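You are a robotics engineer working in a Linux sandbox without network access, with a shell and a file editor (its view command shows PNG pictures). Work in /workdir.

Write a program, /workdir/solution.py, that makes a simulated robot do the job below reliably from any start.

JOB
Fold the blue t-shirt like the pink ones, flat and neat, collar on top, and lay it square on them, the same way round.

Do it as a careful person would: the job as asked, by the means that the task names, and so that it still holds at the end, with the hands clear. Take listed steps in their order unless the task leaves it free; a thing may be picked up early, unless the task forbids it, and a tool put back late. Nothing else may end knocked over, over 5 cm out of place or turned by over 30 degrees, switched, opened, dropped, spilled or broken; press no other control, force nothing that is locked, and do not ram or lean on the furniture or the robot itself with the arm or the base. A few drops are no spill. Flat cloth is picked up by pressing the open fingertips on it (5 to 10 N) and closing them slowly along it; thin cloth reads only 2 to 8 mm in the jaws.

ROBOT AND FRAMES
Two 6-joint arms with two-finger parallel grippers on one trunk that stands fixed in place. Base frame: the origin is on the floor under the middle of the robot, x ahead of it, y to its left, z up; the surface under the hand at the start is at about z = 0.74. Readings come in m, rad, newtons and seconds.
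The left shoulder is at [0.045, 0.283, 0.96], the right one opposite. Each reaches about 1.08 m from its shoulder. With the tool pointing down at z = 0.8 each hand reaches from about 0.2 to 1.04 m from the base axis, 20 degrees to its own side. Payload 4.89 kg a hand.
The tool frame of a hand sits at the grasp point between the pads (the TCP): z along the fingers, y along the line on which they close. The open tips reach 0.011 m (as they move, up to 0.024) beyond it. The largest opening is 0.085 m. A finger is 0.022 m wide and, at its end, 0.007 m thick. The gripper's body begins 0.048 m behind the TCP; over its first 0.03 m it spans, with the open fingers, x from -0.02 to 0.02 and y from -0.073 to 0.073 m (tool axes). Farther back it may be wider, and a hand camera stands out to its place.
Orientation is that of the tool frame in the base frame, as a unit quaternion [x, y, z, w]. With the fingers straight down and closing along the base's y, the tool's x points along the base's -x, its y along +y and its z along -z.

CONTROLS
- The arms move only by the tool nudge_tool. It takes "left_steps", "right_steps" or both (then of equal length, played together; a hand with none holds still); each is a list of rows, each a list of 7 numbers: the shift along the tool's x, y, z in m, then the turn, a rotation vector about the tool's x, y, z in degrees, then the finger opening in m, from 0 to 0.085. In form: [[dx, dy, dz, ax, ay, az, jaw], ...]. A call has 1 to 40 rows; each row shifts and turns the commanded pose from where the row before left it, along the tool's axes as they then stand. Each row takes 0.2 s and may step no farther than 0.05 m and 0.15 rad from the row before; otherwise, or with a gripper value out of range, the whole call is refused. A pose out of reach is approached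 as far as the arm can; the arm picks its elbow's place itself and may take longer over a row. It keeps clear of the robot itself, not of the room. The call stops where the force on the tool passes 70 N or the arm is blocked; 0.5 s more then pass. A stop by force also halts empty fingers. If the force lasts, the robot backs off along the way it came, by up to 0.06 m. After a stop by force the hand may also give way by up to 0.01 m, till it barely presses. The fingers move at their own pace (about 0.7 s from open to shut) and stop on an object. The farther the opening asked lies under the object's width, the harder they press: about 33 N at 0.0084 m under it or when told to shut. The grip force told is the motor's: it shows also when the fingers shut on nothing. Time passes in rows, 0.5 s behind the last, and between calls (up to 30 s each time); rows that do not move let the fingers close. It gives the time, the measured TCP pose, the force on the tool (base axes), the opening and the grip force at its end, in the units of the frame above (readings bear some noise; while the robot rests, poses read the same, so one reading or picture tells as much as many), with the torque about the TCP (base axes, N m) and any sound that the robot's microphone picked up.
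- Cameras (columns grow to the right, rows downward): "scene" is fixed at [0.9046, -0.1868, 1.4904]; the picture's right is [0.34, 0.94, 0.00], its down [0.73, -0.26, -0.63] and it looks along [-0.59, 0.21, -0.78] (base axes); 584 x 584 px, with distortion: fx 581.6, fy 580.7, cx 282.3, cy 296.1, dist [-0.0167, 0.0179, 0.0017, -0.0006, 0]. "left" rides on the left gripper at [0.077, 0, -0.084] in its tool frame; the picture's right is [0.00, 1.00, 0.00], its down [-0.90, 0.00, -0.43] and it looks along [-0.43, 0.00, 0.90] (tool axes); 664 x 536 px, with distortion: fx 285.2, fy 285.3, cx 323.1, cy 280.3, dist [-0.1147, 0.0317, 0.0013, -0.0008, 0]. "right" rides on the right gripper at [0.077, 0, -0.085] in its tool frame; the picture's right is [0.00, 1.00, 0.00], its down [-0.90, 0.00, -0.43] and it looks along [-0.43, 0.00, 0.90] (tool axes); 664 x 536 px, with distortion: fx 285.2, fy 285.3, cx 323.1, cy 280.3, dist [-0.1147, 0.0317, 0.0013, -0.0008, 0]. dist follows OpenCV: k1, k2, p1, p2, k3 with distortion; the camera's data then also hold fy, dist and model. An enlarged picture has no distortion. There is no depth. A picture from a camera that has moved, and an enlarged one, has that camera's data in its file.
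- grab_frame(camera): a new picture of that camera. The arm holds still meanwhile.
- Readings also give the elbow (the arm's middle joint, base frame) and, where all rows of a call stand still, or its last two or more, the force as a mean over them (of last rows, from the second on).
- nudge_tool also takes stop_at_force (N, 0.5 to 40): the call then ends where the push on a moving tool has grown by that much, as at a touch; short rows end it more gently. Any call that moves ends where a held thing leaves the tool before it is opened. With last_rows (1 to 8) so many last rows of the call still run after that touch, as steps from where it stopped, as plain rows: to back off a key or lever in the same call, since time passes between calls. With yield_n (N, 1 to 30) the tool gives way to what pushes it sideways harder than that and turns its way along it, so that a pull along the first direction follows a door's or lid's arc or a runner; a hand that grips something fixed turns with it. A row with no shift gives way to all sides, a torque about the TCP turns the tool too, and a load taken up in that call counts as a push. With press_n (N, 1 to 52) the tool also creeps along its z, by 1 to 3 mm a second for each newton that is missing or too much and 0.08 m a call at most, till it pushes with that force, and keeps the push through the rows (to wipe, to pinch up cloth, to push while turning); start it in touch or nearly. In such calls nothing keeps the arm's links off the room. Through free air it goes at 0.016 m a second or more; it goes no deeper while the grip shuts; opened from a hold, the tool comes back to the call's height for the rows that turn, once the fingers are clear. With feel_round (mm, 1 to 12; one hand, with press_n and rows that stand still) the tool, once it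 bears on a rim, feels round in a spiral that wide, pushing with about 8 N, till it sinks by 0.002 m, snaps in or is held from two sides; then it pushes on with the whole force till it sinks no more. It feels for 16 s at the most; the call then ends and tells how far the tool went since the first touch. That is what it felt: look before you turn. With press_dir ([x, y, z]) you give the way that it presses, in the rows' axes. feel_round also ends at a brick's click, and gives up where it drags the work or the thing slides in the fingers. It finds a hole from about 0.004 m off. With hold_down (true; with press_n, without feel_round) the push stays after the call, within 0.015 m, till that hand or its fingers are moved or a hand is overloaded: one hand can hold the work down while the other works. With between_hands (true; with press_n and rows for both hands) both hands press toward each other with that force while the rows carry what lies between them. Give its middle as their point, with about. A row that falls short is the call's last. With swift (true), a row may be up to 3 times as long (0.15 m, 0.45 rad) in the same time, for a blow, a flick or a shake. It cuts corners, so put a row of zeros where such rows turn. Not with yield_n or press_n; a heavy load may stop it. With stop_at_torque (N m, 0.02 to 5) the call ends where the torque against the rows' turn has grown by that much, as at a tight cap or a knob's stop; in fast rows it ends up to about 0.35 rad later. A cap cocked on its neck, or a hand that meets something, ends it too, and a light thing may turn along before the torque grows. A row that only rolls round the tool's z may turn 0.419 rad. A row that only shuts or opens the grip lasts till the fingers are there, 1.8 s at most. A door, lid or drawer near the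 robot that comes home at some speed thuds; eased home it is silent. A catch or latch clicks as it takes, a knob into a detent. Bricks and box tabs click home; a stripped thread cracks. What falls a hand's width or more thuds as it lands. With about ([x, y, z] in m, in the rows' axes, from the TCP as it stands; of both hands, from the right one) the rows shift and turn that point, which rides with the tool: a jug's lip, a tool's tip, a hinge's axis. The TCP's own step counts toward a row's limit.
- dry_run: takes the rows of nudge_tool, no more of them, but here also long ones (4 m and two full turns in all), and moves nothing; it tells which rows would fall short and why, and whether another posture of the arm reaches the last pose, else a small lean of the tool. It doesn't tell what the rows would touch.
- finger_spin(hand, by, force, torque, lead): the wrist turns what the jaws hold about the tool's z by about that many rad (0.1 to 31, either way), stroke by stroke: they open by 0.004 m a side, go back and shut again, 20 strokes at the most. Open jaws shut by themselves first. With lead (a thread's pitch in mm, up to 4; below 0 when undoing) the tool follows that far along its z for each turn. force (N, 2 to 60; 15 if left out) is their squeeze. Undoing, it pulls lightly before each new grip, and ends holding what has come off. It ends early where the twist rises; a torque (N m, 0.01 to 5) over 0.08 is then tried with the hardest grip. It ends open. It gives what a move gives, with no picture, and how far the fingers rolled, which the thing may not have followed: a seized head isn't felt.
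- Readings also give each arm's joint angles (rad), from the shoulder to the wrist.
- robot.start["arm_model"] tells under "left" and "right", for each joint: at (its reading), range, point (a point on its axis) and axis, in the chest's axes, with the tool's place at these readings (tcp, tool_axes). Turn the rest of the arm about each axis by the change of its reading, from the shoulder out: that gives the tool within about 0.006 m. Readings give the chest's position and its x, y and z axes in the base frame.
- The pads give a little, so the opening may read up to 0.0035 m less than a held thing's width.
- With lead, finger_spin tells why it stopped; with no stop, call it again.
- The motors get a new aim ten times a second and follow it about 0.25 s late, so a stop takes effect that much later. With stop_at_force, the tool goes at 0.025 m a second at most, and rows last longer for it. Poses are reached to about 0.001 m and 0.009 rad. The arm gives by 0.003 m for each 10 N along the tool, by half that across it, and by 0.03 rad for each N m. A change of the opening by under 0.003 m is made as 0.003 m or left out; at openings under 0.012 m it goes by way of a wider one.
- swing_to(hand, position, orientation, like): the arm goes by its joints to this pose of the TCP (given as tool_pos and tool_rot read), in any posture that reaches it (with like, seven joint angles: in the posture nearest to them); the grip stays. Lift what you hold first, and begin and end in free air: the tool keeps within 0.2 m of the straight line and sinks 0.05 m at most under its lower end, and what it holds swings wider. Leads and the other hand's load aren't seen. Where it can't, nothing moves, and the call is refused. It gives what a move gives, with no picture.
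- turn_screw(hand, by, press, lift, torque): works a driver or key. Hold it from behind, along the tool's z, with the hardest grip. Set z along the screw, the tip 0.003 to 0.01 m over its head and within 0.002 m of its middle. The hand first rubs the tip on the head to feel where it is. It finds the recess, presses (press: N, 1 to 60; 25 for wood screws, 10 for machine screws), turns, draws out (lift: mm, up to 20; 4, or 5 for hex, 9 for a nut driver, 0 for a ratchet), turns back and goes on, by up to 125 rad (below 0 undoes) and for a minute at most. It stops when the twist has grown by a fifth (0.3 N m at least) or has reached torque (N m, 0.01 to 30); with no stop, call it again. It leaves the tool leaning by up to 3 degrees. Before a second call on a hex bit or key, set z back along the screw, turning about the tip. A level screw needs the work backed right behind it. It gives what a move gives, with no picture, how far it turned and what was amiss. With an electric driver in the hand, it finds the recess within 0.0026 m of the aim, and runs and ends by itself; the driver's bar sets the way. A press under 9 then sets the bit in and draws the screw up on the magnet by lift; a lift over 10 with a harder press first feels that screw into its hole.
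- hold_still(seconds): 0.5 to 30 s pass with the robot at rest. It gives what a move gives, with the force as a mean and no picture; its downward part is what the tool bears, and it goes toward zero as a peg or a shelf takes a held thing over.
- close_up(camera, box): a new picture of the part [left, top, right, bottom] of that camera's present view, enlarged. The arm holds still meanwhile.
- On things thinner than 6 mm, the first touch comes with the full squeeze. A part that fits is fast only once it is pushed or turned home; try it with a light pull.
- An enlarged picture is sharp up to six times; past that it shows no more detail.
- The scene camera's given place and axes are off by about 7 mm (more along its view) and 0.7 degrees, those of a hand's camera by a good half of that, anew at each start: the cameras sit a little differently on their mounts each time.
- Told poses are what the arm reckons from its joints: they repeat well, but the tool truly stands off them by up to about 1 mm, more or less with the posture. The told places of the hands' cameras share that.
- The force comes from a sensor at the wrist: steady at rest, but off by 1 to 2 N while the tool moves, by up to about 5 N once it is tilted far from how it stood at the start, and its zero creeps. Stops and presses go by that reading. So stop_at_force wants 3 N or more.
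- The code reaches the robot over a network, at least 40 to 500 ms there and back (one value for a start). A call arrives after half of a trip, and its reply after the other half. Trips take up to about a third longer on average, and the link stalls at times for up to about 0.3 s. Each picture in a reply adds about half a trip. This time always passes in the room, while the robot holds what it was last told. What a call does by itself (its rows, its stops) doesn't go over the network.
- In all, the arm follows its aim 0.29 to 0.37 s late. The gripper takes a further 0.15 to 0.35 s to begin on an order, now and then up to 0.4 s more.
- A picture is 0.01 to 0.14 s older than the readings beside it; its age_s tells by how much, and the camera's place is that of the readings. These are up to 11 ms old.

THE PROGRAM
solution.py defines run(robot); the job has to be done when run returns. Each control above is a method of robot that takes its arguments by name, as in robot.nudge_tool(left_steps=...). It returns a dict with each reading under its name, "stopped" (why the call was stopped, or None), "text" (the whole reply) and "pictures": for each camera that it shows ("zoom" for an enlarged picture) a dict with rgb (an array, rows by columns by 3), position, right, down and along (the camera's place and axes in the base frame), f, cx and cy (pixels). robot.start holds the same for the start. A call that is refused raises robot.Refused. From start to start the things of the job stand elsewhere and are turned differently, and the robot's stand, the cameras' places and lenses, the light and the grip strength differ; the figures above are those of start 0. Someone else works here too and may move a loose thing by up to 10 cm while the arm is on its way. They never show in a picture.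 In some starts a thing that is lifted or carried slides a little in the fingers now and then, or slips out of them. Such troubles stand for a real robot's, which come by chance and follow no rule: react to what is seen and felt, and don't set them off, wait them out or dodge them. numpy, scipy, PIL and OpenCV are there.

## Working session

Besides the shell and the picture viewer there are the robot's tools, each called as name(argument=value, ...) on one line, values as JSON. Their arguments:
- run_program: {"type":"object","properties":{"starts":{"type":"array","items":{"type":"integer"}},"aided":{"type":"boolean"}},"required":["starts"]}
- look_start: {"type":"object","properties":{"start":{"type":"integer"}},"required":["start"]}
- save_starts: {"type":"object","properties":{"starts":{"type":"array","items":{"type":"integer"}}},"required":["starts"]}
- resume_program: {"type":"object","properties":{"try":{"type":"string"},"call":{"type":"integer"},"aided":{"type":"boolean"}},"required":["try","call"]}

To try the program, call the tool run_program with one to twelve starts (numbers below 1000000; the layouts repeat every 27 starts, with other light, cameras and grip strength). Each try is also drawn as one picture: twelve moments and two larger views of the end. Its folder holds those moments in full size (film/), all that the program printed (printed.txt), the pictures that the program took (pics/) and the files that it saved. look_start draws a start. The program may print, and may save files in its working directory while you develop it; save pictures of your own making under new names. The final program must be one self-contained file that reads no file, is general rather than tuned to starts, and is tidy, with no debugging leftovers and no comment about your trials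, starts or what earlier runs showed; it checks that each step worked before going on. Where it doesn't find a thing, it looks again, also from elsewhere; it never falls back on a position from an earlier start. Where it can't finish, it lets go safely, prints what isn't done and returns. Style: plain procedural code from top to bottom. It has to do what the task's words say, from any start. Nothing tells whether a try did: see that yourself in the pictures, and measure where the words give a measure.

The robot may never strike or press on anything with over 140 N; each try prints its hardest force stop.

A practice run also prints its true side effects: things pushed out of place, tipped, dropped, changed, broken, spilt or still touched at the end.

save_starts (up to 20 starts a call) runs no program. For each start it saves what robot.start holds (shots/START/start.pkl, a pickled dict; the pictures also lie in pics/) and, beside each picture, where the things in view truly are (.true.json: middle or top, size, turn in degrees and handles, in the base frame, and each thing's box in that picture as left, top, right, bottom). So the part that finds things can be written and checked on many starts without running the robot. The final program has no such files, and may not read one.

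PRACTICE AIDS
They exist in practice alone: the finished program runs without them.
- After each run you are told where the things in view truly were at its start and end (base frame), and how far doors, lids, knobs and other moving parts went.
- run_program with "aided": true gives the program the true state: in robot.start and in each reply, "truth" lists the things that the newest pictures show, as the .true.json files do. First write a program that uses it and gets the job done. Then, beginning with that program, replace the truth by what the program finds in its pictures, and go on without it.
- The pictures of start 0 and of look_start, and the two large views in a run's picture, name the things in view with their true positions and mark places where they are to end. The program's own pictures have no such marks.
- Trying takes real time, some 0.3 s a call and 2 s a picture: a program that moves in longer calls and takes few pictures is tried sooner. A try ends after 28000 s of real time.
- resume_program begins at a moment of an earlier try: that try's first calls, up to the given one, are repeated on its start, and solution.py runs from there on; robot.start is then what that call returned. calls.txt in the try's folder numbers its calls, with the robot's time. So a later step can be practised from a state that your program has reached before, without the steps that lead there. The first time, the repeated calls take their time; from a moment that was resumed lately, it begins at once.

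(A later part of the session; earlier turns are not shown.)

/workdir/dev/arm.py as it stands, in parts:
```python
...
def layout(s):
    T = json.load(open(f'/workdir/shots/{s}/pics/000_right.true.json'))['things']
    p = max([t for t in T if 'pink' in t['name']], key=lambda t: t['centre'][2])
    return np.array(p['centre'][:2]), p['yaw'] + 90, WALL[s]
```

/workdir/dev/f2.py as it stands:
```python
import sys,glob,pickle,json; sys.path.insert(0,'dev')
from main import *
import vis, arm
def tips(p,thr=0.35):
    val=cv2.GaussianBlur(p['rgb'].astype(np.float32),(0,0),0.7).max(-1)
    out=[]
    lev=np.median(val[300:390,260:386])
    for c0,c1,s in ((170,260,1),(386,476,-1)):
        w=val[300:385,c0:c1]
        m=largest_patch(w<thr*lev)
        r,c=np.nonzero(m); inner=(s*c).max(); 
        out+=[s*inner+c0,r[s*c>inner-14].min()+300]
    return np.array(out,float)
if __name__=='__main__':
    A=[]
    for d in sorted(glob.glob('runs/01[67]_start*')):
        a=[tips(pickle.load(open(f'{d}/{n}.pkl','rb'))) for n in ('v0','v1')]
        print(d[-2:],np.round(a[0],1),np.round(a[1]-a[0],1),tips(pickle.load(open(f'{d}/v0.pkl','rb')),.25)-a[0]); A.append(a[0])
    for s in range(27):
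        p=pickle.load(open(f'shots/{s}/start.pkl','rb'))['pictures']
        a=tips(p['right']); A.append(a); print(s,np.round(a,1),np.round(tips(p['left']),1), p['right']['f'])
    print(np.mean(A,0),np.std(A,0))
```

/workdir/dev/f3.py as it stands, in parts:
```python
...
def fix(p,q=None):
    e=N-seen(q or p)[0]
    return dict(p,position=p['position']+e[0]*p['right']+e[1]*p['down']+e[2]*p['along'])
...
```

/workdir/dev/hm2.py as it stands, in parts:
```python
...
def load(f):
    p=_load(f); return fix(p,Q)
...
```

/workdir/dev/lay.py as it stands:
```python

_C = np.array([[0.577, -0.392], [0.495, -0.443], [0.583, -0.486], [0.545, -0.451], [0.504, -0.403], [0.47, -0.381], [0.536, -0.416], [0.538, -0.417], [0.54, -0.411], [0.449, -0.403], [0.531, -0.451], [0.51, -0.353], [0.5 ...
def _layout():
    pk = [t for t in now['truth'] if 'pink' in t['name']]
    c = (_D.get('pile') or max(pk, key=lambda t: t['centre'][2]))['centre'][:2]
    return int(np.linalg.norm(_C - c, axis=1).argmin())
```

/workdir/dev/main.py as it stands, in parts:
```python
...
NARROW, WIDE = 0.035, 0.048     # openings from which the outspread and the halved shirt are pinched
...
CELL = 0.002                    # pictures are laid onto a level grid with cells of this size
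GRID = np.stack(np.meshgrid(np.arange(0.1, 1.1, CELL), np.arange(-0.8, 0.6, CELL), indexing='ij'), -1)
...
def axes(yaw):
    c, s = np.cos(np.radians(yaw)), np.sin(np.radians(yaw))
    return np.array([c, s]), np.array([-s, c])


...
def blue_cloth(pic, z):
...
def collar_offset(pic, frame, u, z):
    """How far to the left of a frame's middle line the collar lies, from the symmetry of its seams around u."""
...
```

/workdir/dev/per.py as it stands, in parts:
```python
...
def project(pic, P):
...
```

run_program(starts=[72,60,10804,62,64,4336,63,57,5417,8665,7583,67], aided=true)

```text
start 72: the program ran to its end; ended at 113 s after 57 calls; force stops 0; side effects: none; picture: runs/035_start72/film.png
truly, at the start (base frame, m): blue t-shirt middle [0.594, -0.029, 0.742], its own corners (two of the hem, then the upper outer ends) [[0.351, 0.12, 0.742], [0.375, -0.212, 0.742], [0.727, -0.273, 0.743], [0.69, 0.23, 0.743]], the middle of its top edge [0.796, -0.015, 0.742], 100% lying open; folded pink t-shirt middle [0.539, -0.44, 0.771], turned -93.0 degrees; folded pink t-shirt middle [0.549, -0.441, 0.75], turned -96.0 degrees; floral cloth middle [0.844, 0.425, 0.766], its own corners [[0.887, 0.381, 0.74], [0.797, 0.287, 0.758], [0.712, 0.505, 0.74], [0.859, 0.607, 0.74]], 29% lying open
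truly, at the end (base frame, m): blue t-shirt middle [0.528, -0.443, 0.794], its own corners (two of the hem, then the upper outer ends) [[0.628, -0.429, 0.783], [0.621, -0.467, 0.788], [0.554, -0.398, 0.782], [0.56, -0.488, 0.791]], the middle of its top edge [0.639, -0.45, 0.791], 27% lying open; folded pink t-shirt middle [0.539, -0.441, 0.771], turned -93.0 degrees; folded pink t-shirt middle [0.549, -0.441, 0.75], turned -96.0 degrees
pinch True t15 w 4.3 4.0
variant 0
halved_shirt L233
pinch True t55 w 7.3 7.3
  T laid  top 54
The blue shirt lies folded on the pile.
w 4.3/6.9
  T end hL(88,16,1) hR(83,-21,6) sR(12,43,0) sL(23,-45,9) neck(100,-3,9) top 31
vs true box u -115..114 v -100..91

start 60: the program ran to its end; ended at 113 s after 57 calls; force stops 0; side effects: none; picture: runs/035_start60/film.png
truly, at the start (base frame, m): blue t-shirt middle [0.667, -0.022, 0.742], its own corners (two of the hem, then the upper outer ends) [[0.408, 0.098, 0.742], [0.471, -0.229, 0.742], [0.826, -0.248, 0.743], [0.732, 0.247, 0.743]], the middle of its top edge [0.866, 0.016, 0.742], 100% lying open; folded pink t-shirt middle [0.536, -0.416, 0.771], turned -96.0 degrees; folded pink t-shirt middle [0.546, -0.419, 0.75], turned -98.0 degrees; floral cloth middle [0.894, 0.425, 0.766], its own corners [[0.937, 0.38, 0.74], [0.847, 0.286, 0.758], [0.762, 0.505, 0.74], [0.909, 0.607, 0.74]], 29% lying open
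truly, at the end (base frame, m): blue t-shirt middle [0.527, -0.419, 0.792], its own corners (two of the hem, then the upper outer ends) [[0.636, -0.398, 0.783], [0.616, -0.444, 0.783], [0.553, -0.379, 0.783], [0.551, -0.468, 0.791]], the middle of its top edge [0.64, -0.425, 0.788], 29% lying open; folded pink t-shirt middle [0.536, -0.416, 0.771], turned -96.0 degrees; folded pink t-shirt middle [0.546, -0.419, 0.75], turned -98.0 degrees
pinch True t15 w 3.6 3.6
variant 0
halved_shirt L232
pinch True t56 w 7.2 6.7
  T laid  top 41
The blue shirt lies folded on the pile.
w 6.0/6.5
  T end hL(97,28,1) hR(82,-19,1) sR(13,38,1) sL(20,-50,9) neck(104,1,6) top 28
vs true box u -109..118 v -101..97

start 10804: the program ran to its end; ended at 118 s after 57 calls; force stops 0; side effects: none; picture: runs/035_start10804/film.png
truly, at the start (base frame, m): blue t-shirt middle [0.6, -0.007, 0.742], its own corners (two of the hem, then the upper outer ends) [[0.347, 0.125, 0.742], [0.394, -0.204, 0.742], [0.749, -0.24, 0.743], [0.678, 0.259, 0.743]], the middle of its top edge [0.801, 0.022, 0.742], 100% lying open; folded pink t-shirt middle [0.504, -0.403, 0.771], turned -95.0 degrees; folded pink t-shirt middle [0.514, -0.405, 0.75], turned -97.0 degrees; floral cloth middle [0.844, 0.425, 0.766], its own corners [[0.887, 0.381, 0.74], [0.797, 0.287, 0.758], [0.712, 0.505, 0.74], [0.859, 0.607, 0.74]], 29% lying open
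truly, at the end (base frame, m): blue t-shirt middle [0.49, -0.403, 0.792], its own corners (two of the hem, then the upper outer ends) [[0.602, -0.384, 0.784], [0.573, -0.426, 0.783], [0.515, -0.363, 0.783], [0.52, -0.453, 0.791]], the middle of its top edge [0.604, -0.412, 0.787], 28% lying open; folded pink t-shirt middle [0.504, -0.404, 0.771], turned -95.0 degrees; folded pink t-shirt middle [0.514, -0.405, 0.75], turned -97.0 degrees
pinch True t17 w 3.6 4.0
variant 0
halved_shirt L233
pinch True t59 w 7.2 8.4
  T laid  top 45
The blue shirt lies folded on the pile.
w 5.2/7.6
  T end hL(95,28,2) hR(70,-15,1) sR(7,41,1) sL(20,-47,9) neck(100,0,5) top 30
vs true box u -119..113 v -97..98

start 62: the program ran to its end; ended at 123 s after 57 calls; force stops 0; side effects: none; picture: runs/035_start62/film.png
truly, at the start (base frame, m): blue t-shirt middle [0.631, -0.012, 0.742], its own corners (two of the hem, then the upper outer ends) [[0.375, 0.114, 0.742], [0.431, -0.215, 0.742], [0.786, -0.241, 0.743], [0.702, 0.256, 0.743]], the middle of its top edge [0.831, 0.022, 0.742], 100% lying open; folded pink t-shirt middle [0.54, -0.411, 0.771], turned -85.0 degrees; folded pink t-shirt middle [0.552, -0.403, 0.75], turned -88.0 degrees; floral cloth middle [0.844, 0.425, 0.766], its own corners [[0.887, 0.381, 0.74], [0.797, 0.287, 0.758], [0.712, 0.505, 0.74], [0.859, 0.607, 0.74]], 29% lying open
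truly, at the end (base frame, m): blue t-shirt middle [0.53, -0.415, 0.793], its own corners (two of the hem, then the upper outer ends) [[0.631, -0.383, 0.783], [0.618, -0.421, 0.783], [0.551, -0.374, 0.783], [0.564, -0.456, 0.792]], the middle of its top edge [0.643, -0.402, 0.785], 29% lying open; folded pink t-shirt middle [0.54, -0.411, 0.771], turned -85.0 degrees; folded pink t-shirt middle [0.552, -0.403, 0.75], turned -88.0 degrees
pinch True t18 w 3.6 3.6
variant 0
halved_shirt L232
pinch True t61 w 6.5 6.0
  T laid  top 43
The blue shirt lies folded on the pile.
w 4.4/5.7
  T end hL(93,19,1) hR(76,-16,1) sR(14,35,1) sL(19,-46,10) neck(103,0,3) top 30
vs true box u -115..117 v -103..94

start 64: the program ran to its end; ended at 113 s after 57 calls; force stops 0; side effects: none; picture: runs/035_start64/film.png
truly, at the start (base frame, m): blue t-shirt middle [0.663, -0.076, 0.742], its own corners (two of the hem, then the upper outer ends) [[0.4, 0.035, 0.742], [0.474, -0.289, 0.742], [0.831, -0.296, 0.743], [0.719, 0.196, 0.743]], the middle of its top edge [0.861, -0.031, 0.742], 100% lying open; folded pink t-shirt middle [0.531, -0.451, 0.771], turned -84.0 degrees; folded pink t-shirt middle [0.543, -0.443, 0.75], turned -87.0 degrees; floral cloth middle [0.894, 0.375, 0.766], its own corners [[0.937, 0.33, 0.74], [0.847, 0.236, 0.758], [0.762, 0.455, 0.74], [0.909, 0.557, 0.74]], 29% lying open
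truly, at the end (base frame, m): blue t-shirt middle [0.518, -0.447, 0.792], its own corners (two of the hem, then the upper outer ends) [[0.625, -0.403, 0.783], [0.601, -0.451, 0.783], [0.534, -0.406, 0.783], [0.554, -0.489, 0.791]], the middle of its top edge [0.633, -0.432, 0.792], 29% lying open; folded pink t-shirt middle [0.531, -0.451, 0.771], turned -84.0 degrees; folded pink t-shirt middle [0.543, -0.443, 0.75], turned -87.0 degrees
pinch True t17 w 4.0 3.6
variant 0
halved_shirt L233
pinch True t56 w 6.7 6.7
  T laid  top 47
The blue shirt lies folded on the pile.
w 6.1/6.1
  T end hL(98,37,1) hR(69,-7,1) sR(7,44,1) sL(18,-40,9) neck(103,8,10) top 32
vs true box u -119..118 v -92..106

start 4336: the program ran to its end; ended at 125 s after 57 calls; force stops 0; side effects: none; picture: runs/035_start4336/film.png
truly, at the start (base frame, m): blue t-shirt middle [0.599, -0.024, 0.742], its own corners (two of the hem, then the upper outer ends) [[0.358, 0.129, 0.742], [0.378, -0.203, 0.742], [0.728, -0.269, 0.743], [0.699, 0.235, 0.743]], the middle of its top edge [0.802, -0.012, 0.742], 100% lying open; folded pink t-shirt middle [0.506, -0.39, 0.771], turned -62.0 degrees; folded pink t-shirt middle [0.513, -0.385, 0.75], turned -64.0 degrees; floral cloth middle [0.844, 0.425, 0.766], its own corners [[0.887, 0.38, 0.74], [0.797, 0.286, 0.758], [0.712, 0.505, 0.74], [0.859, 0.607, 0.74]], 29% lying open
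truly, at the end (base frame, m): blue t-shirt middle [0.495, -0.396, 0.792], its own corners (two of the hem, then the upper outer ends) [[0.578, -0.321, 0.784], [0.569, -0.37, 0.783], [0.487, -0.357, 0.783], [0.547, -0.421, 0.791]], the middle of its top edge [0.595, -0.34, 0.785], 29% lying open; folded pink t-shirt middle [0.507, -0.39, 0.771], turned -62.0 degrees; folded pink t-shirt middle [0.513, -0.385, 0.75], turned -64.0 degrees
pinch True t18 w 3.2 3.5
variant 0
halved_shirt L232
pinch True t62 w 6.0 7.5
  T laid  top 44
The blue shirt lies folded on the pile.
w 5.3/7.3
  T end hL(95,27,2) hR(64,-11,1) sR(-2,38,1) sL(20,-46,9) neck(101,2,3) top 31
vs true box u -117..115 v -102..98

start 63: the program ran to its end; ended at 141 s after 76 calls; force stops 0; side effects: none; picture: runs/035_start63/film.png
truly, at the start (base frame, m): blue t-shirt middle [0.51, -0.011, 0.742], its own corners (two of the hem, then the upper outer ends) [[0.251, 0.108, 0.742], [0.315, -0.219, 0.742], [0.671, -0.236, 0.743], [0.573, 0.259, 0.743]], the middle of its top edge [0.709, 0.029, 0.742], 100% lying open; folded pink t-shirt middle [0.449, -0.403, 0.771], turned -89.0 degrees; folded pink t-shirt middle [0.459, -0.399, 0.75], turned -91.0 degrees; floral cloth middle [0.744, 0.425, 0.766], its own corners [[0.787, 0.38, 0.74], [0.697, 0.286, 0.758], [0.612, 0.505, 0.74], [0.759, 0.607, 0.74]], 29% lying open
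truly, at the end (base frame, m): blue t-shirt middle [0.441, -0.404, 0.793], its own corners (two of the hem, then the upper outer ends) [[0.543, -0.381, 0.783], [0.52, -0.412, 0.783], [0.463, -0.354, 0.782], [0.482, -0.449, 0.792]], the middle of its top edge [0.556, -0.402, 0.785], 28% lying open; folded pink t-shirt middle [0.449, -0.403, 0.771], turned -89.0 degrees; folded pink t-shirt middle [0.459, -0.399, 0.75], turned -91.0 degrees
pinch True t15 w 3.2 3.6
variant 1
halved_shirt L233
halved_shirt L235
pinch True t85 w 6.7 6.3
  T laid  top 41
The blue shirt lies folded on the pile.
w 4.4/6.1
  T end hL(94,20,1) hR(70,-10,1) sR(14,48,0) sL(32,-46,10) neck(107,0,3) top 29
vs true box u -120..116 v -94..95

start 57: the program ran to its end; ended at 151 s after 76 calls; force stops 0; side effects: none; picture: runs/035_start57/film.png
truly, at the start (base frame, m): blue t-shirt middle [0.646, -0.077, 0.742], its own corners (two of the hem, then the upper outer ends) [[0.384, 0.034, 0.742], [0.456, -0.29, 0.742], [0.813, -0.299, 0.743], [0.703, 0.194, 0.743]], the middle of its top edge [0.844, -0.033, 0.742], 100% lying open; folded pink t-shirt middle [0.545, -0.451, 0.771], turned -103.0 degrees; folded pink t-shirt middle [0.555, -0.452, 0.75], turned -105.0 degrees
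truly, at the end (base frame, m): blue t-shirt middle [0.532, -0.445, 0.793], its own corners (two of the hem, then the upper outer ends) [[0.653, -0.433, 0.784], [0.625, -0.485, 0.783], [0.565, -0.405, 0.783], [0.548, -0.495, 0.791]], the middle of its top edge [0.639, -0.469, 0.792], 28% lying open; folded pink t-shirt middle [0.545, -0.451, 0.771], turned -103.0 degrees; folded pink t-shirt middle [0.555, -0.452, 0.75], turned -105.0 degrees
pinch True t20 w 4.0 4.0
variant 1
halved_shirt L229
halved_shirt L230
pinch True t91 w 7.9 7.9
  T laid  top 40
The blue shirt lies folded on the pile.
w 6.8/5.6
  T end hL(101,41,2) hR(85,-15,1) sR(9,49,1) sL(12,-42,9) neck(95,3,10) top 28
vs true box u -120..112 v -91..103

start 5417: the program ran to its end; ended at 135 s after 76 calls; force stops 0; side effects: none; picture: runs/035_start5417/film.png
truly, at the start (base frame, m): blue t-shirt middle [0.615, -0.019, 0.742], its own corners (two of the hem, then the upper outer ends) [[0.37, 0.126, 0.742], [0.399, -0.205, 0.742], [0.751, -0.261, 0.743], [0.707, 0.242, 0.743]], the middle of its top edge [0.817, -0.001, 0.742], 100% lying open; folded pink t-shirt middle [0.525, -0.381, 0.771], turned -59.0 degrees; folded pink t-shirt middle [0.531, -0.376, 0.75], turned -62.0 degrees; floral cloth middle [0.844, 0.425, 0.766], its own corners [[0.887, 0.381, 0.74], [0.797, 0.287, 0.758], [0.712, 0.505, 0.74], [0.859, 0.607, 0.74]], 29% lying open
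truly, at the end (base frame, m): blue t-shirt middle [0.519, -0.388, 0.792], its own corners (two of the hem, then the upper outer ends) [[0.594, -0.313, 0.783], [0.603, -0.36, 0.783], [0.516, -0.343, 0.783], [0.571, -0.41, 0.792]], the middle of its top edge [0.614, -0.325, 0.785], 29% lying open; folded pink t-shirt middle [0.525, -0.381, 0.771], turned -59.0 degrees; folded pink t-shirt middle [0.531, -0.376, 0.75], turned -62.0 degrees
pinch True t14 w 3.5 3.5
variant 1
halved_shirt L233
halved_shirt L234
pinch True t81 w 5.9 6.3
  T laid  top 43
The blue shirt lies folded on the pile.
w 5.3/5.9
  T end hL(94,22,1) hR(77,-22,1) sR(11,37,1) sL(24,-48,10) neck(105,2,3) top 32
vs true box u -111..120 v -104..95

start 8665: the program ran to its end; ended at 148 s after 76 calls; force stops 0; side effects: none; picture: runs/035_start8665/film.png
truly, at the start (base frame, m): blue t-shirt middle [0.503, -0.117, 0.742], its own corners (two of the hem, then the upper outer ends) [[0.251, 0.016, 0.742], [0.297, -0.314, 0.742], [0.652, -0.351, 0.743], [0.582, 0.149, 0.743]], the middle of its top edge [0.704, -0.089, 0.742], 100% lying open; folded pink t-shirt middle [0.371, -0.53, 0.771], turned -78.0 degrees; floral cloth middle [0.744, 0.325, 0.766], its own corners [[0.787, 0.28, 0.74], [0.697, 0.186, 0.758], [0.612, 0.405, 0.74], [0.759, 0.507, 0.74]], 29% lying open; folded pink t-shirt middle [0.382, -0.517, 0.75], turned -81.0 degrees
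truly, at the end (base frame, m): blue t-shirt middle [0.361, -0.534, 0.793], its own corners (two of the hem, then the upper outer ends) [[0.454, -0.481, 0.783], [0.444, -0.534, 0.783], [0.383, -0.492, 0.783], [0.398, -0.568, 0.791]], the middle of its top edge [0.474, -0.504, 0.785], 30% lying open; folded pink t-shirt middle [0.371, -0.53, 0.771], turned -78.0 degrees; folded pink t-shirt middle [0.382, -0.518, 0.75], turned -81.0 degrees
pinch True t15 w 3.2 3.6
variant 1
halved_shirt L231
halved_shirt L234
pinch True t88 w 7.2 4.9
  T laid  top 32
The blue shirt lies folded on the pile.
w 6.5/4.3
  T end hL(91,30,1) hR(70,-19,1) sR(19,34,1) sL(18,-42,9) neck(106,4,3) top 31
vs true box u -121..116 v -101..98

start 7583: the program ran to its end; ended at 174 s after 76 calls; force stops 0; side effects: none; picture: runs/035_start7583/film.png
truly, at the start (base frame, m): blue t-shirt middle [0.665, -0.038, 0.742], its own corners (two of the hem, then the upper outer ends) [[0.412, 0.094, 0.742], [0.46, -0.236, 0.742], [0.814, -0.271, 0.743], [0.743, 0.228, 0.743]], the middle of its top edge [0.866, -0.009, 0.742], 100% lying open; folded pink t-shirt middle [0.625, -0.439, 0.771], turned -95.0 degrees; folded pink t-shirt middle [0.635, -0.44, 0.75], turned -97.0 degrees
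truly, at the end (base frame, m): blue t-shirt middle [0.614, -0.438, 0.791], its own corners (two of the hem, then the upper outer ends) [[0.717, -0.427, 0.783], [0.692, -0.457, 0.783], [0.638, -0.392, 0.783], [0.645, -0.49, 0.791]], the middle of its top edge [0.731, -0.449, 0.784], 29% lying open; folded pink t-shirt middle [0.625, -0.439, 0.771], turned -95.0 degrees; folded pink t-shirt middle [0.635, -0.44, 0.75], turned -97.0 degrees
pinch True t23 w 7.6 3.7
variant 1
halved_shirt L233
halved_shirt L234
pinch True t106 w 7.1 7.1
  T laid  top 32
The blue shirt lies folded on the pile.
w 6.4/6.9
  T end hL(90,19,1) hR(68,-12,1) sR(8,47,1) sL(24,-49,9) neck(106,0,2) top 25
vs true box u -122..112 v -96..97

start 67: the program ran to its end; ended at 142 s after 76 calls; force stops 0; side effects: none; picture: runs/035_start67/film.png
truly, at the start (base frame, m): blue t-shirt middle [0.604, -0.02, 0.742], its own corners (two of the hem, then the upper outer ends) [[0.354, 0.118, 0.742], [0.394, -0.213, 0.742], [0.748, -0.257, 0.743], [0.688, 0.244, 0.743]], the middle of its top edge [0.806, 0.004, 0.742], 100% lying open; folded pink t-shirt middle [0.502, -0.406, 0.771], turned -98.0 degrees; folded pink t-shirt middle [0.511, -0.41, 0.75], turned -100.0 degrees; floral cloth middle [0.844, 0.425, 0.766], its own corners [[0.887, 0.381, 0.74], [0.797, 0.287, 0.758], [0.712, 0.505, 0.74], [0.859, 0.607, 0.74]], 29% lying open
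truly, at the end (base frame, m): blue t-shirt middle [0.487, -0.406, 0.793], its own corners (two of the hem, then the upper outer ends) [[0.587, -0.387, 0.783], [0.569, -0.425, 0.783], [0.52, -0.355, 0.783], [0.512, -0.453, 0.792]], the middle of its top edge [0.604, -0.425, 0.785], 28% lying open; folded pink t-shirt middle [0.502, -0.406, 0.771], turned -98.0 degrees; folded pink t-shirt middle [0.511, -0.41, 0.75], turned -100.0 degrees
pinch True t15 w 3.5 3.3
variant 1
halved_shirt L232
halved_shirt L235
pinch True t85 w 7.7 7.3
  T laid  top 44
The blue shirt lies folded on the pile.
w 6.4/6.8
  T end hL(81,30,1) hR(68,-9,1) sR(10,53,1) sL(16,-45,10) neck(103,-4,3) top 31
vs true box u -119..111 v -98..94
```

```bash
cd /workdir && cat > dev/ends2.py <<'EOF'
import sys,glob,cv2,numpy as np
sys.path.insert(0,'dev'); import vis, arm, main as M
from f3 import fix
ims=[]
for d in sys.argv[1:]:
    s=int(d.split('start')[1]); c,yaw,_=arm.layout(s%27); u,v=M.axes(yaw)
    fs=sorted(glob.glob(d+'/pics/*_right.png')); p=fix(vis.load(fs[-1]),vis.load(fs[1]))
    res=0.0009; A,B=np.meshgrid(np.arange(145,-145,-1)*res,np.arange(128,-128,-1)*res,indexing='ij')
    col,row=vis.project(p,np.dstack([c+A[...,None]*u+B[...,None]*v,A*0+0.794]))
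    im=cv2.remap(np.ascontiguousarray(p['rgb'][...,::-1]),col.astype(np.float32),row.astype(np.float32),cv2.INTER_CUBIC)
    im=np.clip(im*(165/np.median(im[60:230,50:200,0])),0,255).astype(np.uint8)
    for x,y in ((-1,-1),(1,-1),(-1,1),(1,1)): cv2.drawMarker(im,(round(128+x*.0945/res),round(145+y*.1145/res)),(0,0,255),0,9)
    P=M.GRID[M.blue_cloth(p,0.794)]-c; U,V=P@u*1e3,P@v*1e3
    if len(P): print(s,'beyond: fold %.0f collar %.0f left %.0f right %.0f size %.0fx%.0f collar off %.0f'%(-U.min()-114.5,U.max()-114.5,V.max()-94.5,-V.min()-94.5,np.ptp(U),np.ptp(V),1e3*M.collar_offset(p,dict(origin=c,yaw=yaw),U.max()/1e3-0.055,0.798)))
    cv2.putText(im,str(s),(110,12),0,.45,(0,0,0)); ims.append(im)
while len(ims)%6: ims.append(ims[0]*0)
cv2.imwrite('dev/m.png',np.vstack([np.hstack(ims[i:i+6]) for i in range(0,len(ims),6)]))
EOF
python3 dev/ends2.py runs/035_start{72,60,10804,62,64,4336,63,57,5417,8665,7583,67} > /dev/null
```

```text
(no output)
```

View /workdir/dev/m.png

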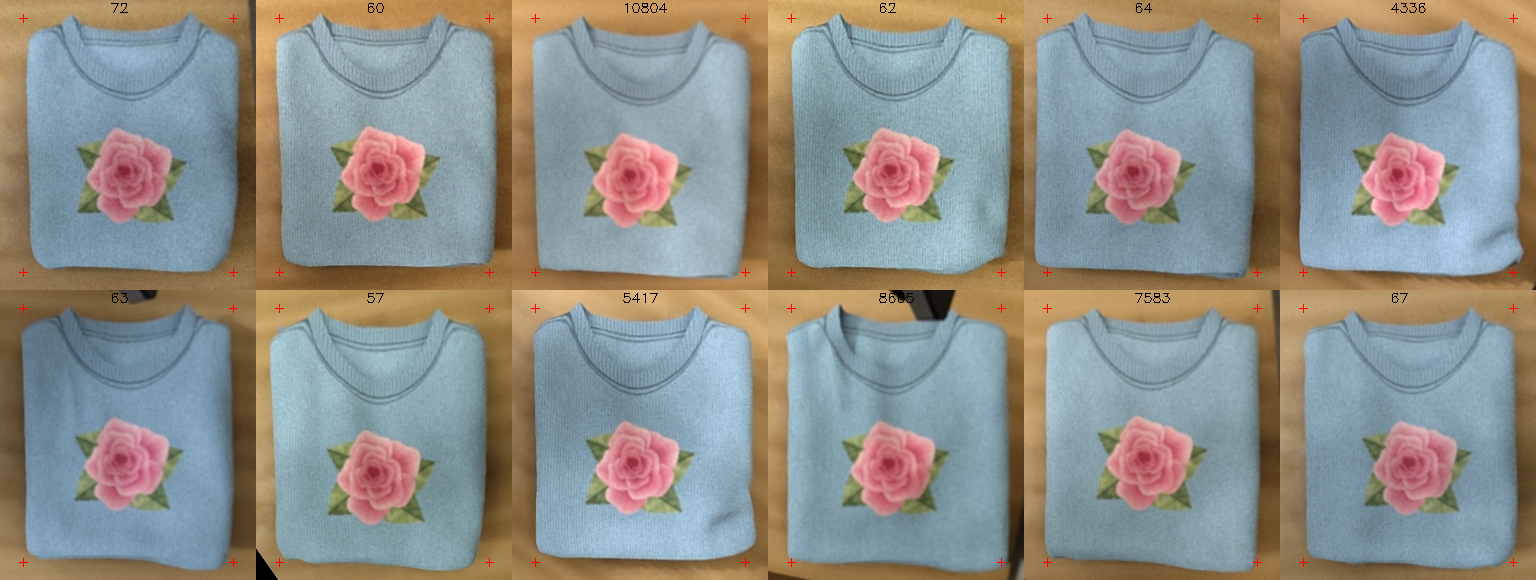

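```bash
cd /workdir && cp dev/main.py dev/main_v5.py && cat > dev/v3.py <<'EOF'
_seen = set()
def _once(tag):
    if tag in _seen: return False
    _seen.add(tag); return True
_pinch = pinch
def pinch(robot, key, opening, least, shirt, earlier):
    var = _layout() % 4
    if _once('say'): print('variant', var)
    if (var, opening) in ((0, NARROW), (1, WIDE)) and _once('again'): least = 0.1
    if var == 3 and _once(opening):
        cells = np.array([12, -16] if opening == NARROW else [-10, 14]); d = cells * CELL
        shirt['origin'] = shirt['origin'] + d; shirt['mask'] = np.roll(shirt['mask'], cells, (0, 1))
        key = {h: (tip + [*d, 0], turn, j) for h, (tip, turn, j) in key.items()}
    return _pinch(robot, key, opening, least, shirt, earlier)
_mp = measure_pile
def measure_pile(robot):
    pile = _mp(robot)
    if _layout() % 4 == 2:
        pile['origin'] = pile['origin'] + {2: [-0.07, 0.06], 6: [0.06, 0.03], 10: [-0.08, -0.02]}[_layout()]
    return pile
EOF
cat dev/main.py dev/wrap2.py dev/lay.py dev/v3.py > solution.py; python3 -c "import solution"; python3 -c "
for s in (81,85,89,82,86,90,83,87,91,84,88,92): print(s,s%27,s%27%4,end='; ')"
```

```text
81 0 0; 85 4 0; 89 8 0; 82 1 1; 86 5 1; 90 9 1; 83 2 2; 87 6 2; 91 10 2; 84 3 3; 88 7 3; 92 11 3; 
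```

run_program(starts=[81,85,89,82,86,90,83,87,91,84,88,92], aided=true)

```text
start 81: the program ran to its end; ended at 161 s after 88 calls; force stops 0; side effects: none; picture: runs/036_start81/film.png
truly, at the start (base frame, m): blue t-shirt middle [0.599, -0.039, 0.742], its own corners (two of the hem, then the upper outer ends) [[0.341, 0.082, 0.742], [0.403, -0.245, 0.742], [0.759, -0.265, 0.743], [0.665, 0.231, 0.743]], the middle of its top edge [0.798, -0.001, 0.742], 100% lying open; folded pink t-shirt middle [0.578, -0.391, 0.771], turned -111.0 degrees; folded pink t-shirt middle [0.587, -0.388, 0.75], turned -114.0 degrees; floral cloth middle [0.844, 0.425, 0.766], its own corners [[0.887, 0.381, 0.74], [0.797, 0.287, 0.758], [0.712, 0.505, 0.74], [0.859, 0.607, 0.74]], 29% lying open
truly, at the end (base frame, m): blue t-shirt middle [0.567, -0.388, 0.792], its own corners (two of the hem, then the upper outer ends) [[0.674, -0.395, 0.783], [0.635, -0.427, 0.783], [0.611, -0.353, 0.783], [0.579, -0.442, 0.792]], the middle of its top edge [0.677, -0.433, 0.783], 29% lying open; folded pink t-shirt middle [0.578, -0.391, 0.771], turned -111.0 degrees; folded pink t-shirt middle [0.587, -0.388, 0.75], turned -114.0 degrees
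variant 0
pinch False t19 w 35.2 35.2
pinch True t39 w 3.2 3.8
halved_shirt L237
halved_shirt L238
pinch True t106 w 7.0 7.7
  T laid  top 37
The blue shirt lies folded on the pile.
w 6.1/6.7
  T end hL(91,30,1) hR(66,-13,1) sR(17,47,1) sL(19,-47,10) neck(107,-3,1) top 27
vs true box u -121..119 v -98..95

start 85: the program ran to its end; ended at 194 s after 88 calls; force stops 0; side effects: none; picture: runs/036_start85/film.png
truly, at the start (base frame, m): blue t-shirt middle [0.6, -0.007, 0.742], its own corners (two of the hem, then the upper outer ends) [[0.347, 0.125, 0.742], [0.394, -0.205, 0.742], [0.749, -0.241, 0.743], [0.678, 0.259, 0.743]], the middle of its top edge [0.801, 0.021, 0.742], 100% lying open; folded pink t-shirt middle [0.503, -0.404, 0.771], turned -95.0 degrees; folded pink t-shirt middle [0.513, -0.405, 0.75], turned -97.0 degrees
truly, at the end (base frame, m): blue t-shirt middle [0.493, -0.405, 0.794], its own corners (two of the hem, then the upper outer ends) [[0.597, -0.397, 0.783], [0.576, -0.425, 0.783], [0.51, -0.363, 0.782], [0.515, -0.453, 0.791]], the middle of its top edge [0.606, -0.413, 0.784], 28% lying open; folded pink t-shirt middle [0.503, -0.404, 0.771], turned -95.0 degrees; folded pink t-shirt middle [0.513, -0.405, 0.75], turned -97.0 degrees
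variant 0
pinch False t24 w 34.8 35.2
pinch True t45 w 3.6 3.6
halved_shirt L233
halved_shirt L234
pinch True t126 w 6.0 7.2
  T laid  top 42
The blue shirt lies folded on the pile.
w 5.3/6.5
  T end hL(93,15,1) hR(74,-14,1) sR(3,41,0) sL(16,-47,9) neck(103,0,2) top 32
vs true box u -113..114 v -99..93

start 89: the program ran to its end; ended at 162 s after 88 calls; force stops 0; side effects: none; picture: runs/036_start89/film.png
truly, at the start (base frame, m): blue t-shirt middle [0.631, -0.012, 0.742], its own corners (two of the hem, then the upper outer ends) [[0.375, 0.114, 0.742], [0.431, -0.215, 0.742], [0.786, -0.242, 0.743], [0.702, 0.256, 0.743]], the middle of its top edge [0.831, 0.022, 0.742], 100% lying open; folded pink t-shirt middle [0.54, -0.411, 0.771], turned -85.0 degrees; folded pink t-shirt middle [0.552, -0.404, 0.75], turned -88.0 degrees
truly, at the end (base frame, m): blue t-shirt middle [0.526, -0.41, 0.792], its own corners (two of the hem, then the upper outer ends) [[0.625, -0.38, 0.783], [0.602, -0.41, 0.783], [0.538, -0.356, 0.783], [0.566, -0.455, 0.791]], the middle of its top edge [0.644, -0.403, 0.783], 29% lying open; folded pink t-shirt middle [0.54, -0.411, 0.771], turned -85.0 degrees; folded pink t-shirt middle [0.552, -0.404, 0.75], turned -88.0 degrees
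variant 0
pinch False t19 w 35.1 35.1
pinch True t39 w 4.1 3.5
halved_shirt L234
halved_shirt L236
pinch True t107 w 7.2 6.7
  T laid  top 47
The blue shirt lies folded on the pile.
w 6.1/6.4
  T end hL(87,23,1) hR(61,-4,1) sR(2,54,1) sL(22,-46,9) neck(104,-1,1) top 30
vs true box u -123..113 v -92..99

start 82: the program ran to its end; ended at 187 s after 93 calls; force stops 0; side effects: none; picture: runs/036_start82/film.png
truly, at the start (base frame, m): blue t-shirt middle [0.598, -0.014, 0.742], its own corners (two of the hem, then the upper outer ends) [[0.352, 0.13, 0.742], [0.383, -0.201, 0.742], [0.735, -0.255, 0.743], [0.689, 0.247, 0.743]], the middle of its top edge [0.8, 0.004, 0.742], 100% lying open; folded pink t-shirt middle [0.495, -0.443, 0.771], turned -94.0 degrees; floral cloth middle [0.844, 0.425, 0.766], its own corners [[0.887, 0.38, 0.74], [0.797, 0.286, 0.758], [0.712, 0.505, 0.74], [0.859, 0.607, 0.74]], 29% lying open; folded pink t-shirt middle [0.505, -0.444, 0.75], turned -96.0 degrees
truly, at the end (base frame, m): blue t-shirt middle [0.487, -0.444, 0.793], its own corners (two of the hem, then the upper outer ends) [[0.581, -0.416, 0.783], [0.562, -0.453, 0.784], [0.531, -0.391, 0.783], [0.534, -0.47, 0.796]], the middle of its top edge [0.602, -0.463, 0.783], 29% lying open; folded pink t-shirt middle [0.496, -0.443, 0.771], turned -94.0 degrees; folded pink t-shirt middle [0.505, -0.444, 0.75], turned -96.0 degrees
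variant 1
pinch True t18 w 3.6 3.2
halved_shirt L240
halved_shirt L241
pinch False t96 w 48.4 48.4
halved_shirt L239
pinch True t127 w 6.0 6.0
  T laid  top 40
The blue shirt lies folded on the pile.
w 4.8/5.2
  T end hL(82,32,1) hR(66,-5,2) sR(31,54,1) sL(39,-24,14) neck(107,-12,1) top 30
vs true box u -122..107 v -97..98

start 86: the program ran to its end; ended at 164 s after 91 calls; force stops 0; side effects: none; picture: runs/036_start86/film.png
truly, at the start (base frame, m): blue t-shirt middle [0.603, -0.01, 0.742], its own corners (two of the hem, then the upper outer ends) [[0.342, 0.105, 0.742], [0.411, -0.22, 0.742], [0.767, -0.233, 0.743], [0.663, 0.261, 0.743]], the middle of its top edge [0.802, 0.032, 0.742], 100% lying open; folded pink t-shirt middle [0.47, -0.381, 0.771], turned -86.0 degrees; folded pink t-shirt middle [0.482, -0.375, 0.75], turned -89.0 degrees; floral cloth middle [0.844, 0.425, 0.766], its own corners [[0.887, 0.38, 0.74], [0.797, 0.286, 0.758], [0.712, 0.505, 0.74], [0.859, 0.607, 0.74]], 29% lying open
truly, at the end (base frame, m): blue t-shirt middle [0.459, -0.386, 0.792], its own corners (two of the hem, then the upper outer ends) [[0.553, -0.353, 0.787], [0.548, -0.39, 0.783], [0.476, -0.342, 0.783], [0.498, -0.431, 0.793]], the middle of its top edge [0.572, -0.375, 0.786], 28% lying open; folded pink t-shirt middle [0.47, -0.381, 0.771], turned -86.0 degrees; folded pink t-shirt middle [0.482, -0.375, 0.75], turned -89.0 degrees
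variant 1
pinch True t14 w 3.5 3.8
halved_shirt L233
halved_shirt L234
pinch False t83 w 47.9 48.3
halved_shirt L234
pinch True t111 w 6.3 7.3
  T laid  top 56
The blue shirt lies folded on the pile.
w 5.3/6.6
  T end hL(84,22,5) hR(77,-14,1) sR(8,38,1) sL(24,-51,11) neck(102,-1,4) top 31
vs true box u -115..113 v -102..94

start 90: the program ran to its end; ended at 170 s after 91 calls; force stops 0; side effects: none; picture: runs/036_start90/film.png
truly, at the start (base frame, m): blue t-shirt middle [0.51, -0.011, 0.742], its own corners (two of the hem, then the upper outer ends) [[0.251, 0.108, 0.742], [0.315, -0.219, 0.742], [0.671, -0.236, 0.743], [0.573, 0.259, 0.743]], the middle of its top edge [0.709, 0.029, 0.742], 100% lying open; folded pink t-shirt middle [0.449, -0.403, 0.771], turned -89.0 degrees; folded pink t-shirt middle [0.459, -0.399, 0.75], turned -91.0 degrees; floral cloth middle [0.744, 0.425, 0.766], its own corners [[0.787, 0.38, 0.74], [0.697, 0.286, 0.758], [0.612, 0.505, 0.74], [0.759, 0.607, 0.74]], 29% lying open
truly, at the end (base frame, m): blue t-shirt middle [0.439, -0.408, 0.793], its own corners (two of the hem, then the upper outer ends) [[0.541, -0.383, 0.783], [0.531, -0.428, 0.783], [0.457, -0.366, 0.783], [0.476, -0.456, 0.796]], the middle of its top edge [0.554, -0.403, 0.788], 29% lying open; folded pink t-shirt middle [0.449, -0.403, 0.771], turned -89.0 degrees; folded pink t-shirt middle [0.459, -0.399, 0.75], turned -91.0 degrees
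variant 1
pinch True t16 w 4.1 4.1
halved_shirt L233
halved_shirt L236
pinch False t87 w 48.1 48.5
halved_shirt L236
pinch True t116 w 7.0 7.0
  T laid  top 34
The blue shirt lies folded on the pile.
w 6.3/6.7
  T end hL(92,18,1) hR(81,-26,1) sR(8,36,1) sL(26,-53,14) neck(104,-1,6) top 30
vs true box u -114..115 v -102..92

start 83: the program ran to its end; ended at 132 s after 76 calls; force stops 0; side effects: none; picture: runs/036_start83/film.png
truly, at the start (base frame, m): blue t-shirt middle [0.632, -0.141, 0.742], its own corners (two of the hem, then the upper outer ends) [[0.378, -0.012, 0.742], [0.429, -0.341, 0.742], [0.784, -0.373, 0.743], [0.706, 0.126, 0.743]], the middle of its top edge [0.832, -0.11, 0.742], 100% lying open; folded pink t-shirt middle [0.583, -0.486, 0.771], turned -97.0 degrees; folded pink t-shirt middle [0.593, -0.489, 0.75], turned -99.0 degrees
truly, at the end (base frame, m): blue t-shirt middle [0.571, -0.488, 0.793], its own corners (two of the hem, then the upper outer ends) [[0.679, -0.48, 0.783], [0.655, -0.503, 0.783], [0.596, -0.443, 0.782], [0.598, -0.54, 0.791]], the middle of its top edge [0.683, -0.499, 0.786], 28% lying open; folded pink t-shirt middle [0.583, -0.486, 0.771], turned -97.0 degrees; folded pink t-shirt middle [0.593, -0.489, 0.75], turned -99.0 degrees
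variant 2
pinch True t14 w 3.9 3.9
halved_shirt L232
halved_shirt L233
pinch True t79 w 6.9 7.1
  T laid  top 47
The blue shirt lies folded on the pile.
w 4.4/6.4
  T end hL(94,17,1) hR(73,-8,1) sR(7,44,0) sL(21,-51,9) neck(100,0,4) top 29
vs true box u -117..113 v -97..94

start 87: the program ran to its end; ended at 139 s after 76 calls; force stops 0; side effects: none; picture: runs/036_start87/film.png
truly, at the start (base frame, m): blue t-shirt middle [0.667, -0.022, 0.742], its own corners (two of the hem, then the upper outer ends) [[0.408, 0.098, 0.742], [0.471, -0.229, 0.742], [0.826, -0.248, 0.743], [0.732, 0.248, 0.743]], the middle of its top edge [0.866, 0.016, 0.742], 100% lying open; folded pink t-shirt middle [0.537, -0.416, 0.771], turned -96.0 degrees; folded pink t-shirt middle [0.547, -0.418, 0.75], turned -98.0 degrees; floral cloth middle [0.894, 0.425, 0.766], its own corners [[0.937, 0.381, 0.74], [0.847, 0.287, 0.758], [0.762, 0.505, 0.74], [0.909, 0.607, 0.74]], 29% lying open
truly, at the end (base frame, m): blue t-shirt middle [0.531, -0.414, 0.793], its own corners (two of the hem, then the upper outer ends) [[0.637, -0.395, 0.783], [0.607, -0.428, 0.783], [0.55, -0.37, 0.783], [0.559, -0.46, 0.793]], the middle of its top edge [0.644, -0.425, 0.786], 29% lying open; folded pink t-shirt middle [0.537, -0.416, 0.771], turned -96.0 degrees; folded pink t-shirt middle [0.547, -0.419, 0.75], turned -98.0 degrees
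variant 2
pinch True t16 w 4.2 3.4
halved_shirt L233
halved_shirt L234
pinch True t83 w 8.0 7.2
  T laid  top 41
The blue shirt lies folded on the pile.
w 6.8/6.8
  T end hL(97,31,1) hR(70,-4,1) sR(8,47,1) sL(26,-41,11) neck(107,2,4) top 30
vs true box u -109..119 v -100..100

start 91: the program ran to its end; ended at 158 s after 76 calls; force stops 0; side effects: none; picture: runs/036_start91/film.png
truly, at the start (base frame, m): blue t-shirt middle [0.663, -0.075, 0.742], its own corners (two of the hem, then the upper outer ends) [[0.4, 0.036, 0.742], [0.474, -0.289, 0.742], [0.831, -0.296, 0.743], [0.719, 0.196, 0.743]], the middle of its top edge [0.861, -0.03, 0.742], 100% lying open; folded pink t-shirt middle [0.531, -0.451, 0.771], turned -84.0 degrees; folded pink t-shirt middle [0.543, -0.442, 0.75], turned -87.0 degrees; floral cloth middle [0.894, 0.375, 0.766], its own corners [[0.937, 0.331, 0.74], [0.847, 0.237, 0.758], [0.762, 0.455, 0.74], [0.909, 0.557, 0.74]], 29% lying open
truly, at the end (base frame, m): blue t-shirt middle [0.515, -0.447, 0.792], its own corners (two of the hem, then the upper outer ends) [[0.612, -0.406, 0.783], [0.597, -0.44, 0.783], [0.544, -0.385, 0.783], [0.548, -0.49, 0.791]], the middle of its top edge [0.634, -0.443, 0.783], 28% lying open; folded pink t-shirt middle [0.531, -0.451, 0.771], turned -84.0 degrees; folded pink t-shirt middle [0.543, -0.442, 0.75], turned -87.0 degrees
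variant 2
pinch True t21 w 3.3 7.3
halved_shirt L238
halved_shirt L240
pinch True t95 w 6.9 6.3
  T laid  top 49
The blue shirt lies folded on the pile.
w 6.3/6.3
  T end hL(85,36,1) hR(66,4,1) sR(19,64,1) sL(12,-40,9) neck(103,-2,1) top 30
vs true box u -125..113 v -90..104

start 84: the program ran to its end; ended at 191 s after 100 calls; force stops 0; side effects: none; picture: runs/036_start84/film.png
truly, at the start (base frame, m): blue t-shirt middle [0.646, -0.078, 0.742], its own corners (two of the hem, then the upper outer ends) [[0.384, 0.034, 0.742], [0.456, -0.291, 0.742], [0.813, -0.299, 0.743], [0.703, 0.194, 0.743]], the middle of its top edge [0.844, -0.033, 0.742], 100% lying open; folded pink t-shirt middle [0.545, -0.451, 0.771], turned -103.0 degrees; folded pink t-shirt middle [0.554, -0.452, 0.75], turned -105.0 degrees; floral cloth middle [0.844, 0.375, 0.766], its own corners [[0.887, 0.33, 0.74], [0.797, 0.236, 0.758], [0.712, 0.455, 0.74], [0.859, 0.557, 0.74]], 29% lying open
truly, at the end (base frame, m): blue t-shirt middle [0.537, -0.454, 0.792], its own corners (two of the hem, then the upper outer ends) [[0.642, -0.451, 0.783], [0.616, -0.493, 0.783], [0.557, -0.423, 0.782], [0.561, -0.505, 0.791]], the middle of its top edge [0.653, -0.476, 0.788], 29% lying open; folded pink t-shirt middle [0.545, -0.451, 0.771], turned -103.0 degrees; folded pink t-shirt middle [0.554, -0.452, 0.75], turned -105.0 degrees
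variant 3
has_moved MOVED
pinch False t15 w 34.8 35.5
pinch True t33 w 3.1 3.6
halved_shirt L234
halved_shirt L235
has_moved MOVED
pinch False t100 w 48.0 48.5
halved_shirt L235
pinch True t132 w 4.1 7.2
  T laid  top 44
The blue shirt lies folded on the pile.
w 3.6/6.5
  T end hL(94,21,1) hR(78,-24,1) sR(5,29,0) sL(27,-49,9) neck(110,0,6) top 30
vs true box u -115..120 v -104..92

start 88: the program ran to its end; ended at 199 s after 99 calls; force stops 0; side effects: none; picture: runs/036_start88/film.png
truly, at the start (base frame, m): blue t-shirt middle [0.61, -0.028, 0.742], its own corners (two of the hem, then the upper outer ends) [[0.353, 0.096, 0.742], [0.411, -0.232, 0.742], [0.766, -0.257, 0.743], [0.68, 0.24, 0.743]], the middle of its top edge [0.81, 0.007, 0.742], 100% lying open; floral cloth middle [0.844, 0.425, 0.766], its own corners [[0.887, 0.38, 0.74], [0.797, 0.286, 0.758], [0.712, 0.505, 0.74], [0.859, 0.607, 0.74]], 29% lying open; folded pink t-shirt middle [0.538, -0.417, 0.771], turned -104.0 degrees; folded pink t-shirt middle [0.548, -0.418, 0.75], turned -106.0 degrees
truly, at the end (base frame, m): blue t-shirt middle [0.528, -0.42, 0.792], its own corners (two of the hem, then the upper outer ends) [[0.634, -0.419, 0.785], [0.61, -0.459, 0.783], [0.556, -0.385, 0.783], [0.552, -0.473, 0.791]], the middle of its top edge [0.639, -0.441, 0.786], 29% lying open; folded pink t-shirt middle [0.538, -0.417, 0.771], turned -104.0 degrees; folded pink t-shirt middle [0.548, -0.418, 0.75], turned -106.0 degrees
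variant 3
has_moved MOVED
pinch False t16 w 35.5 34.8
pinch True t38 w 4.0 4.7
halved_shirt L232
halved_shirt L234
has_moved MOVED
pinch False t108 w 48.5 48.5
halved_shirt L234
pinch True t137 w 6.7 6.0
  T laid  top 43
The blue shirt lies folded on the pile.
w 5.5/5.5
  T end hL(93,21,3) hR(80,-23,1) sR(9,35,1) sL(27,-50,9) neck(103,1,4) top 30
vs true box u -114..114 v -104..95

start 92: the program ran to its end; ended at 188 s after 99 calls; force stops 0; side effects: none; picture: runs/036_start92/film.png
truly, at the start (base frame, m): blue t-shirt middle [0.631, -0.022, 0.742], its own corners (two of the hem, then the upper outer ends) [[0.386, 0.124, 0.742], [0.414, -0.208, 0.742], [0.767, -0.264, 0.743], [0.724, 0.239, 0.743]], the middle of its top edge [0.833, -0.006, 0.742], 100% lying open; folded pink t-shirt middle [0.51, -0.353, 0.771], turned -99.0 degrees; folded pink t-shirt middle [0.519, -0.356, 0.75], turned -101.0 degrees
truly, at the end (base frame, m): blue t-shirt middle [0.501, -0.352, 0.792], its own corners (two of the hem, then the upper outer ends) [[0.602, -0.341, 0.783], [0.578, -0.38, 0.783], [0.539, -0.313, 0.783], [0.522, -0.404, 0.79]], the middle of its top edge [0.616, -0.37, 0.783], 30% lying open; folded pink t-shirt middle [0.51, -0.353, 0.771], turned -99.0 degrees; folded pink t-shirt middle [0.52, -0.356, 0.75], turned -101.0 degrees
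variant 3
has_moved MOVED
pinch False t16 w 35.2 35.6
pinch True t33 w 3.6 3.2
halved_shirt L236
halved_shirt L238
has_moved MOVED
pinch False t100 w 48.4 48.0
halved_shirt L236
pinch True t128 w 7.2 6.8
  T laid  top 37
The blue shirt lies folded on the pile.
w 6.8/6.8
  T end hL(88,26,1) hR(71,-16,1) sR(22,44,1) sL(19,-48,8) neck(107,0,1) top 25
vs true box u -119..116 v -100..96
```

```bash
cd /workdir && python3 dev/ends2.py runs/036_start{81,85,89,82,86,90,83,87,91,84,88,92} > /dev/null
```

```text
(no output)
```

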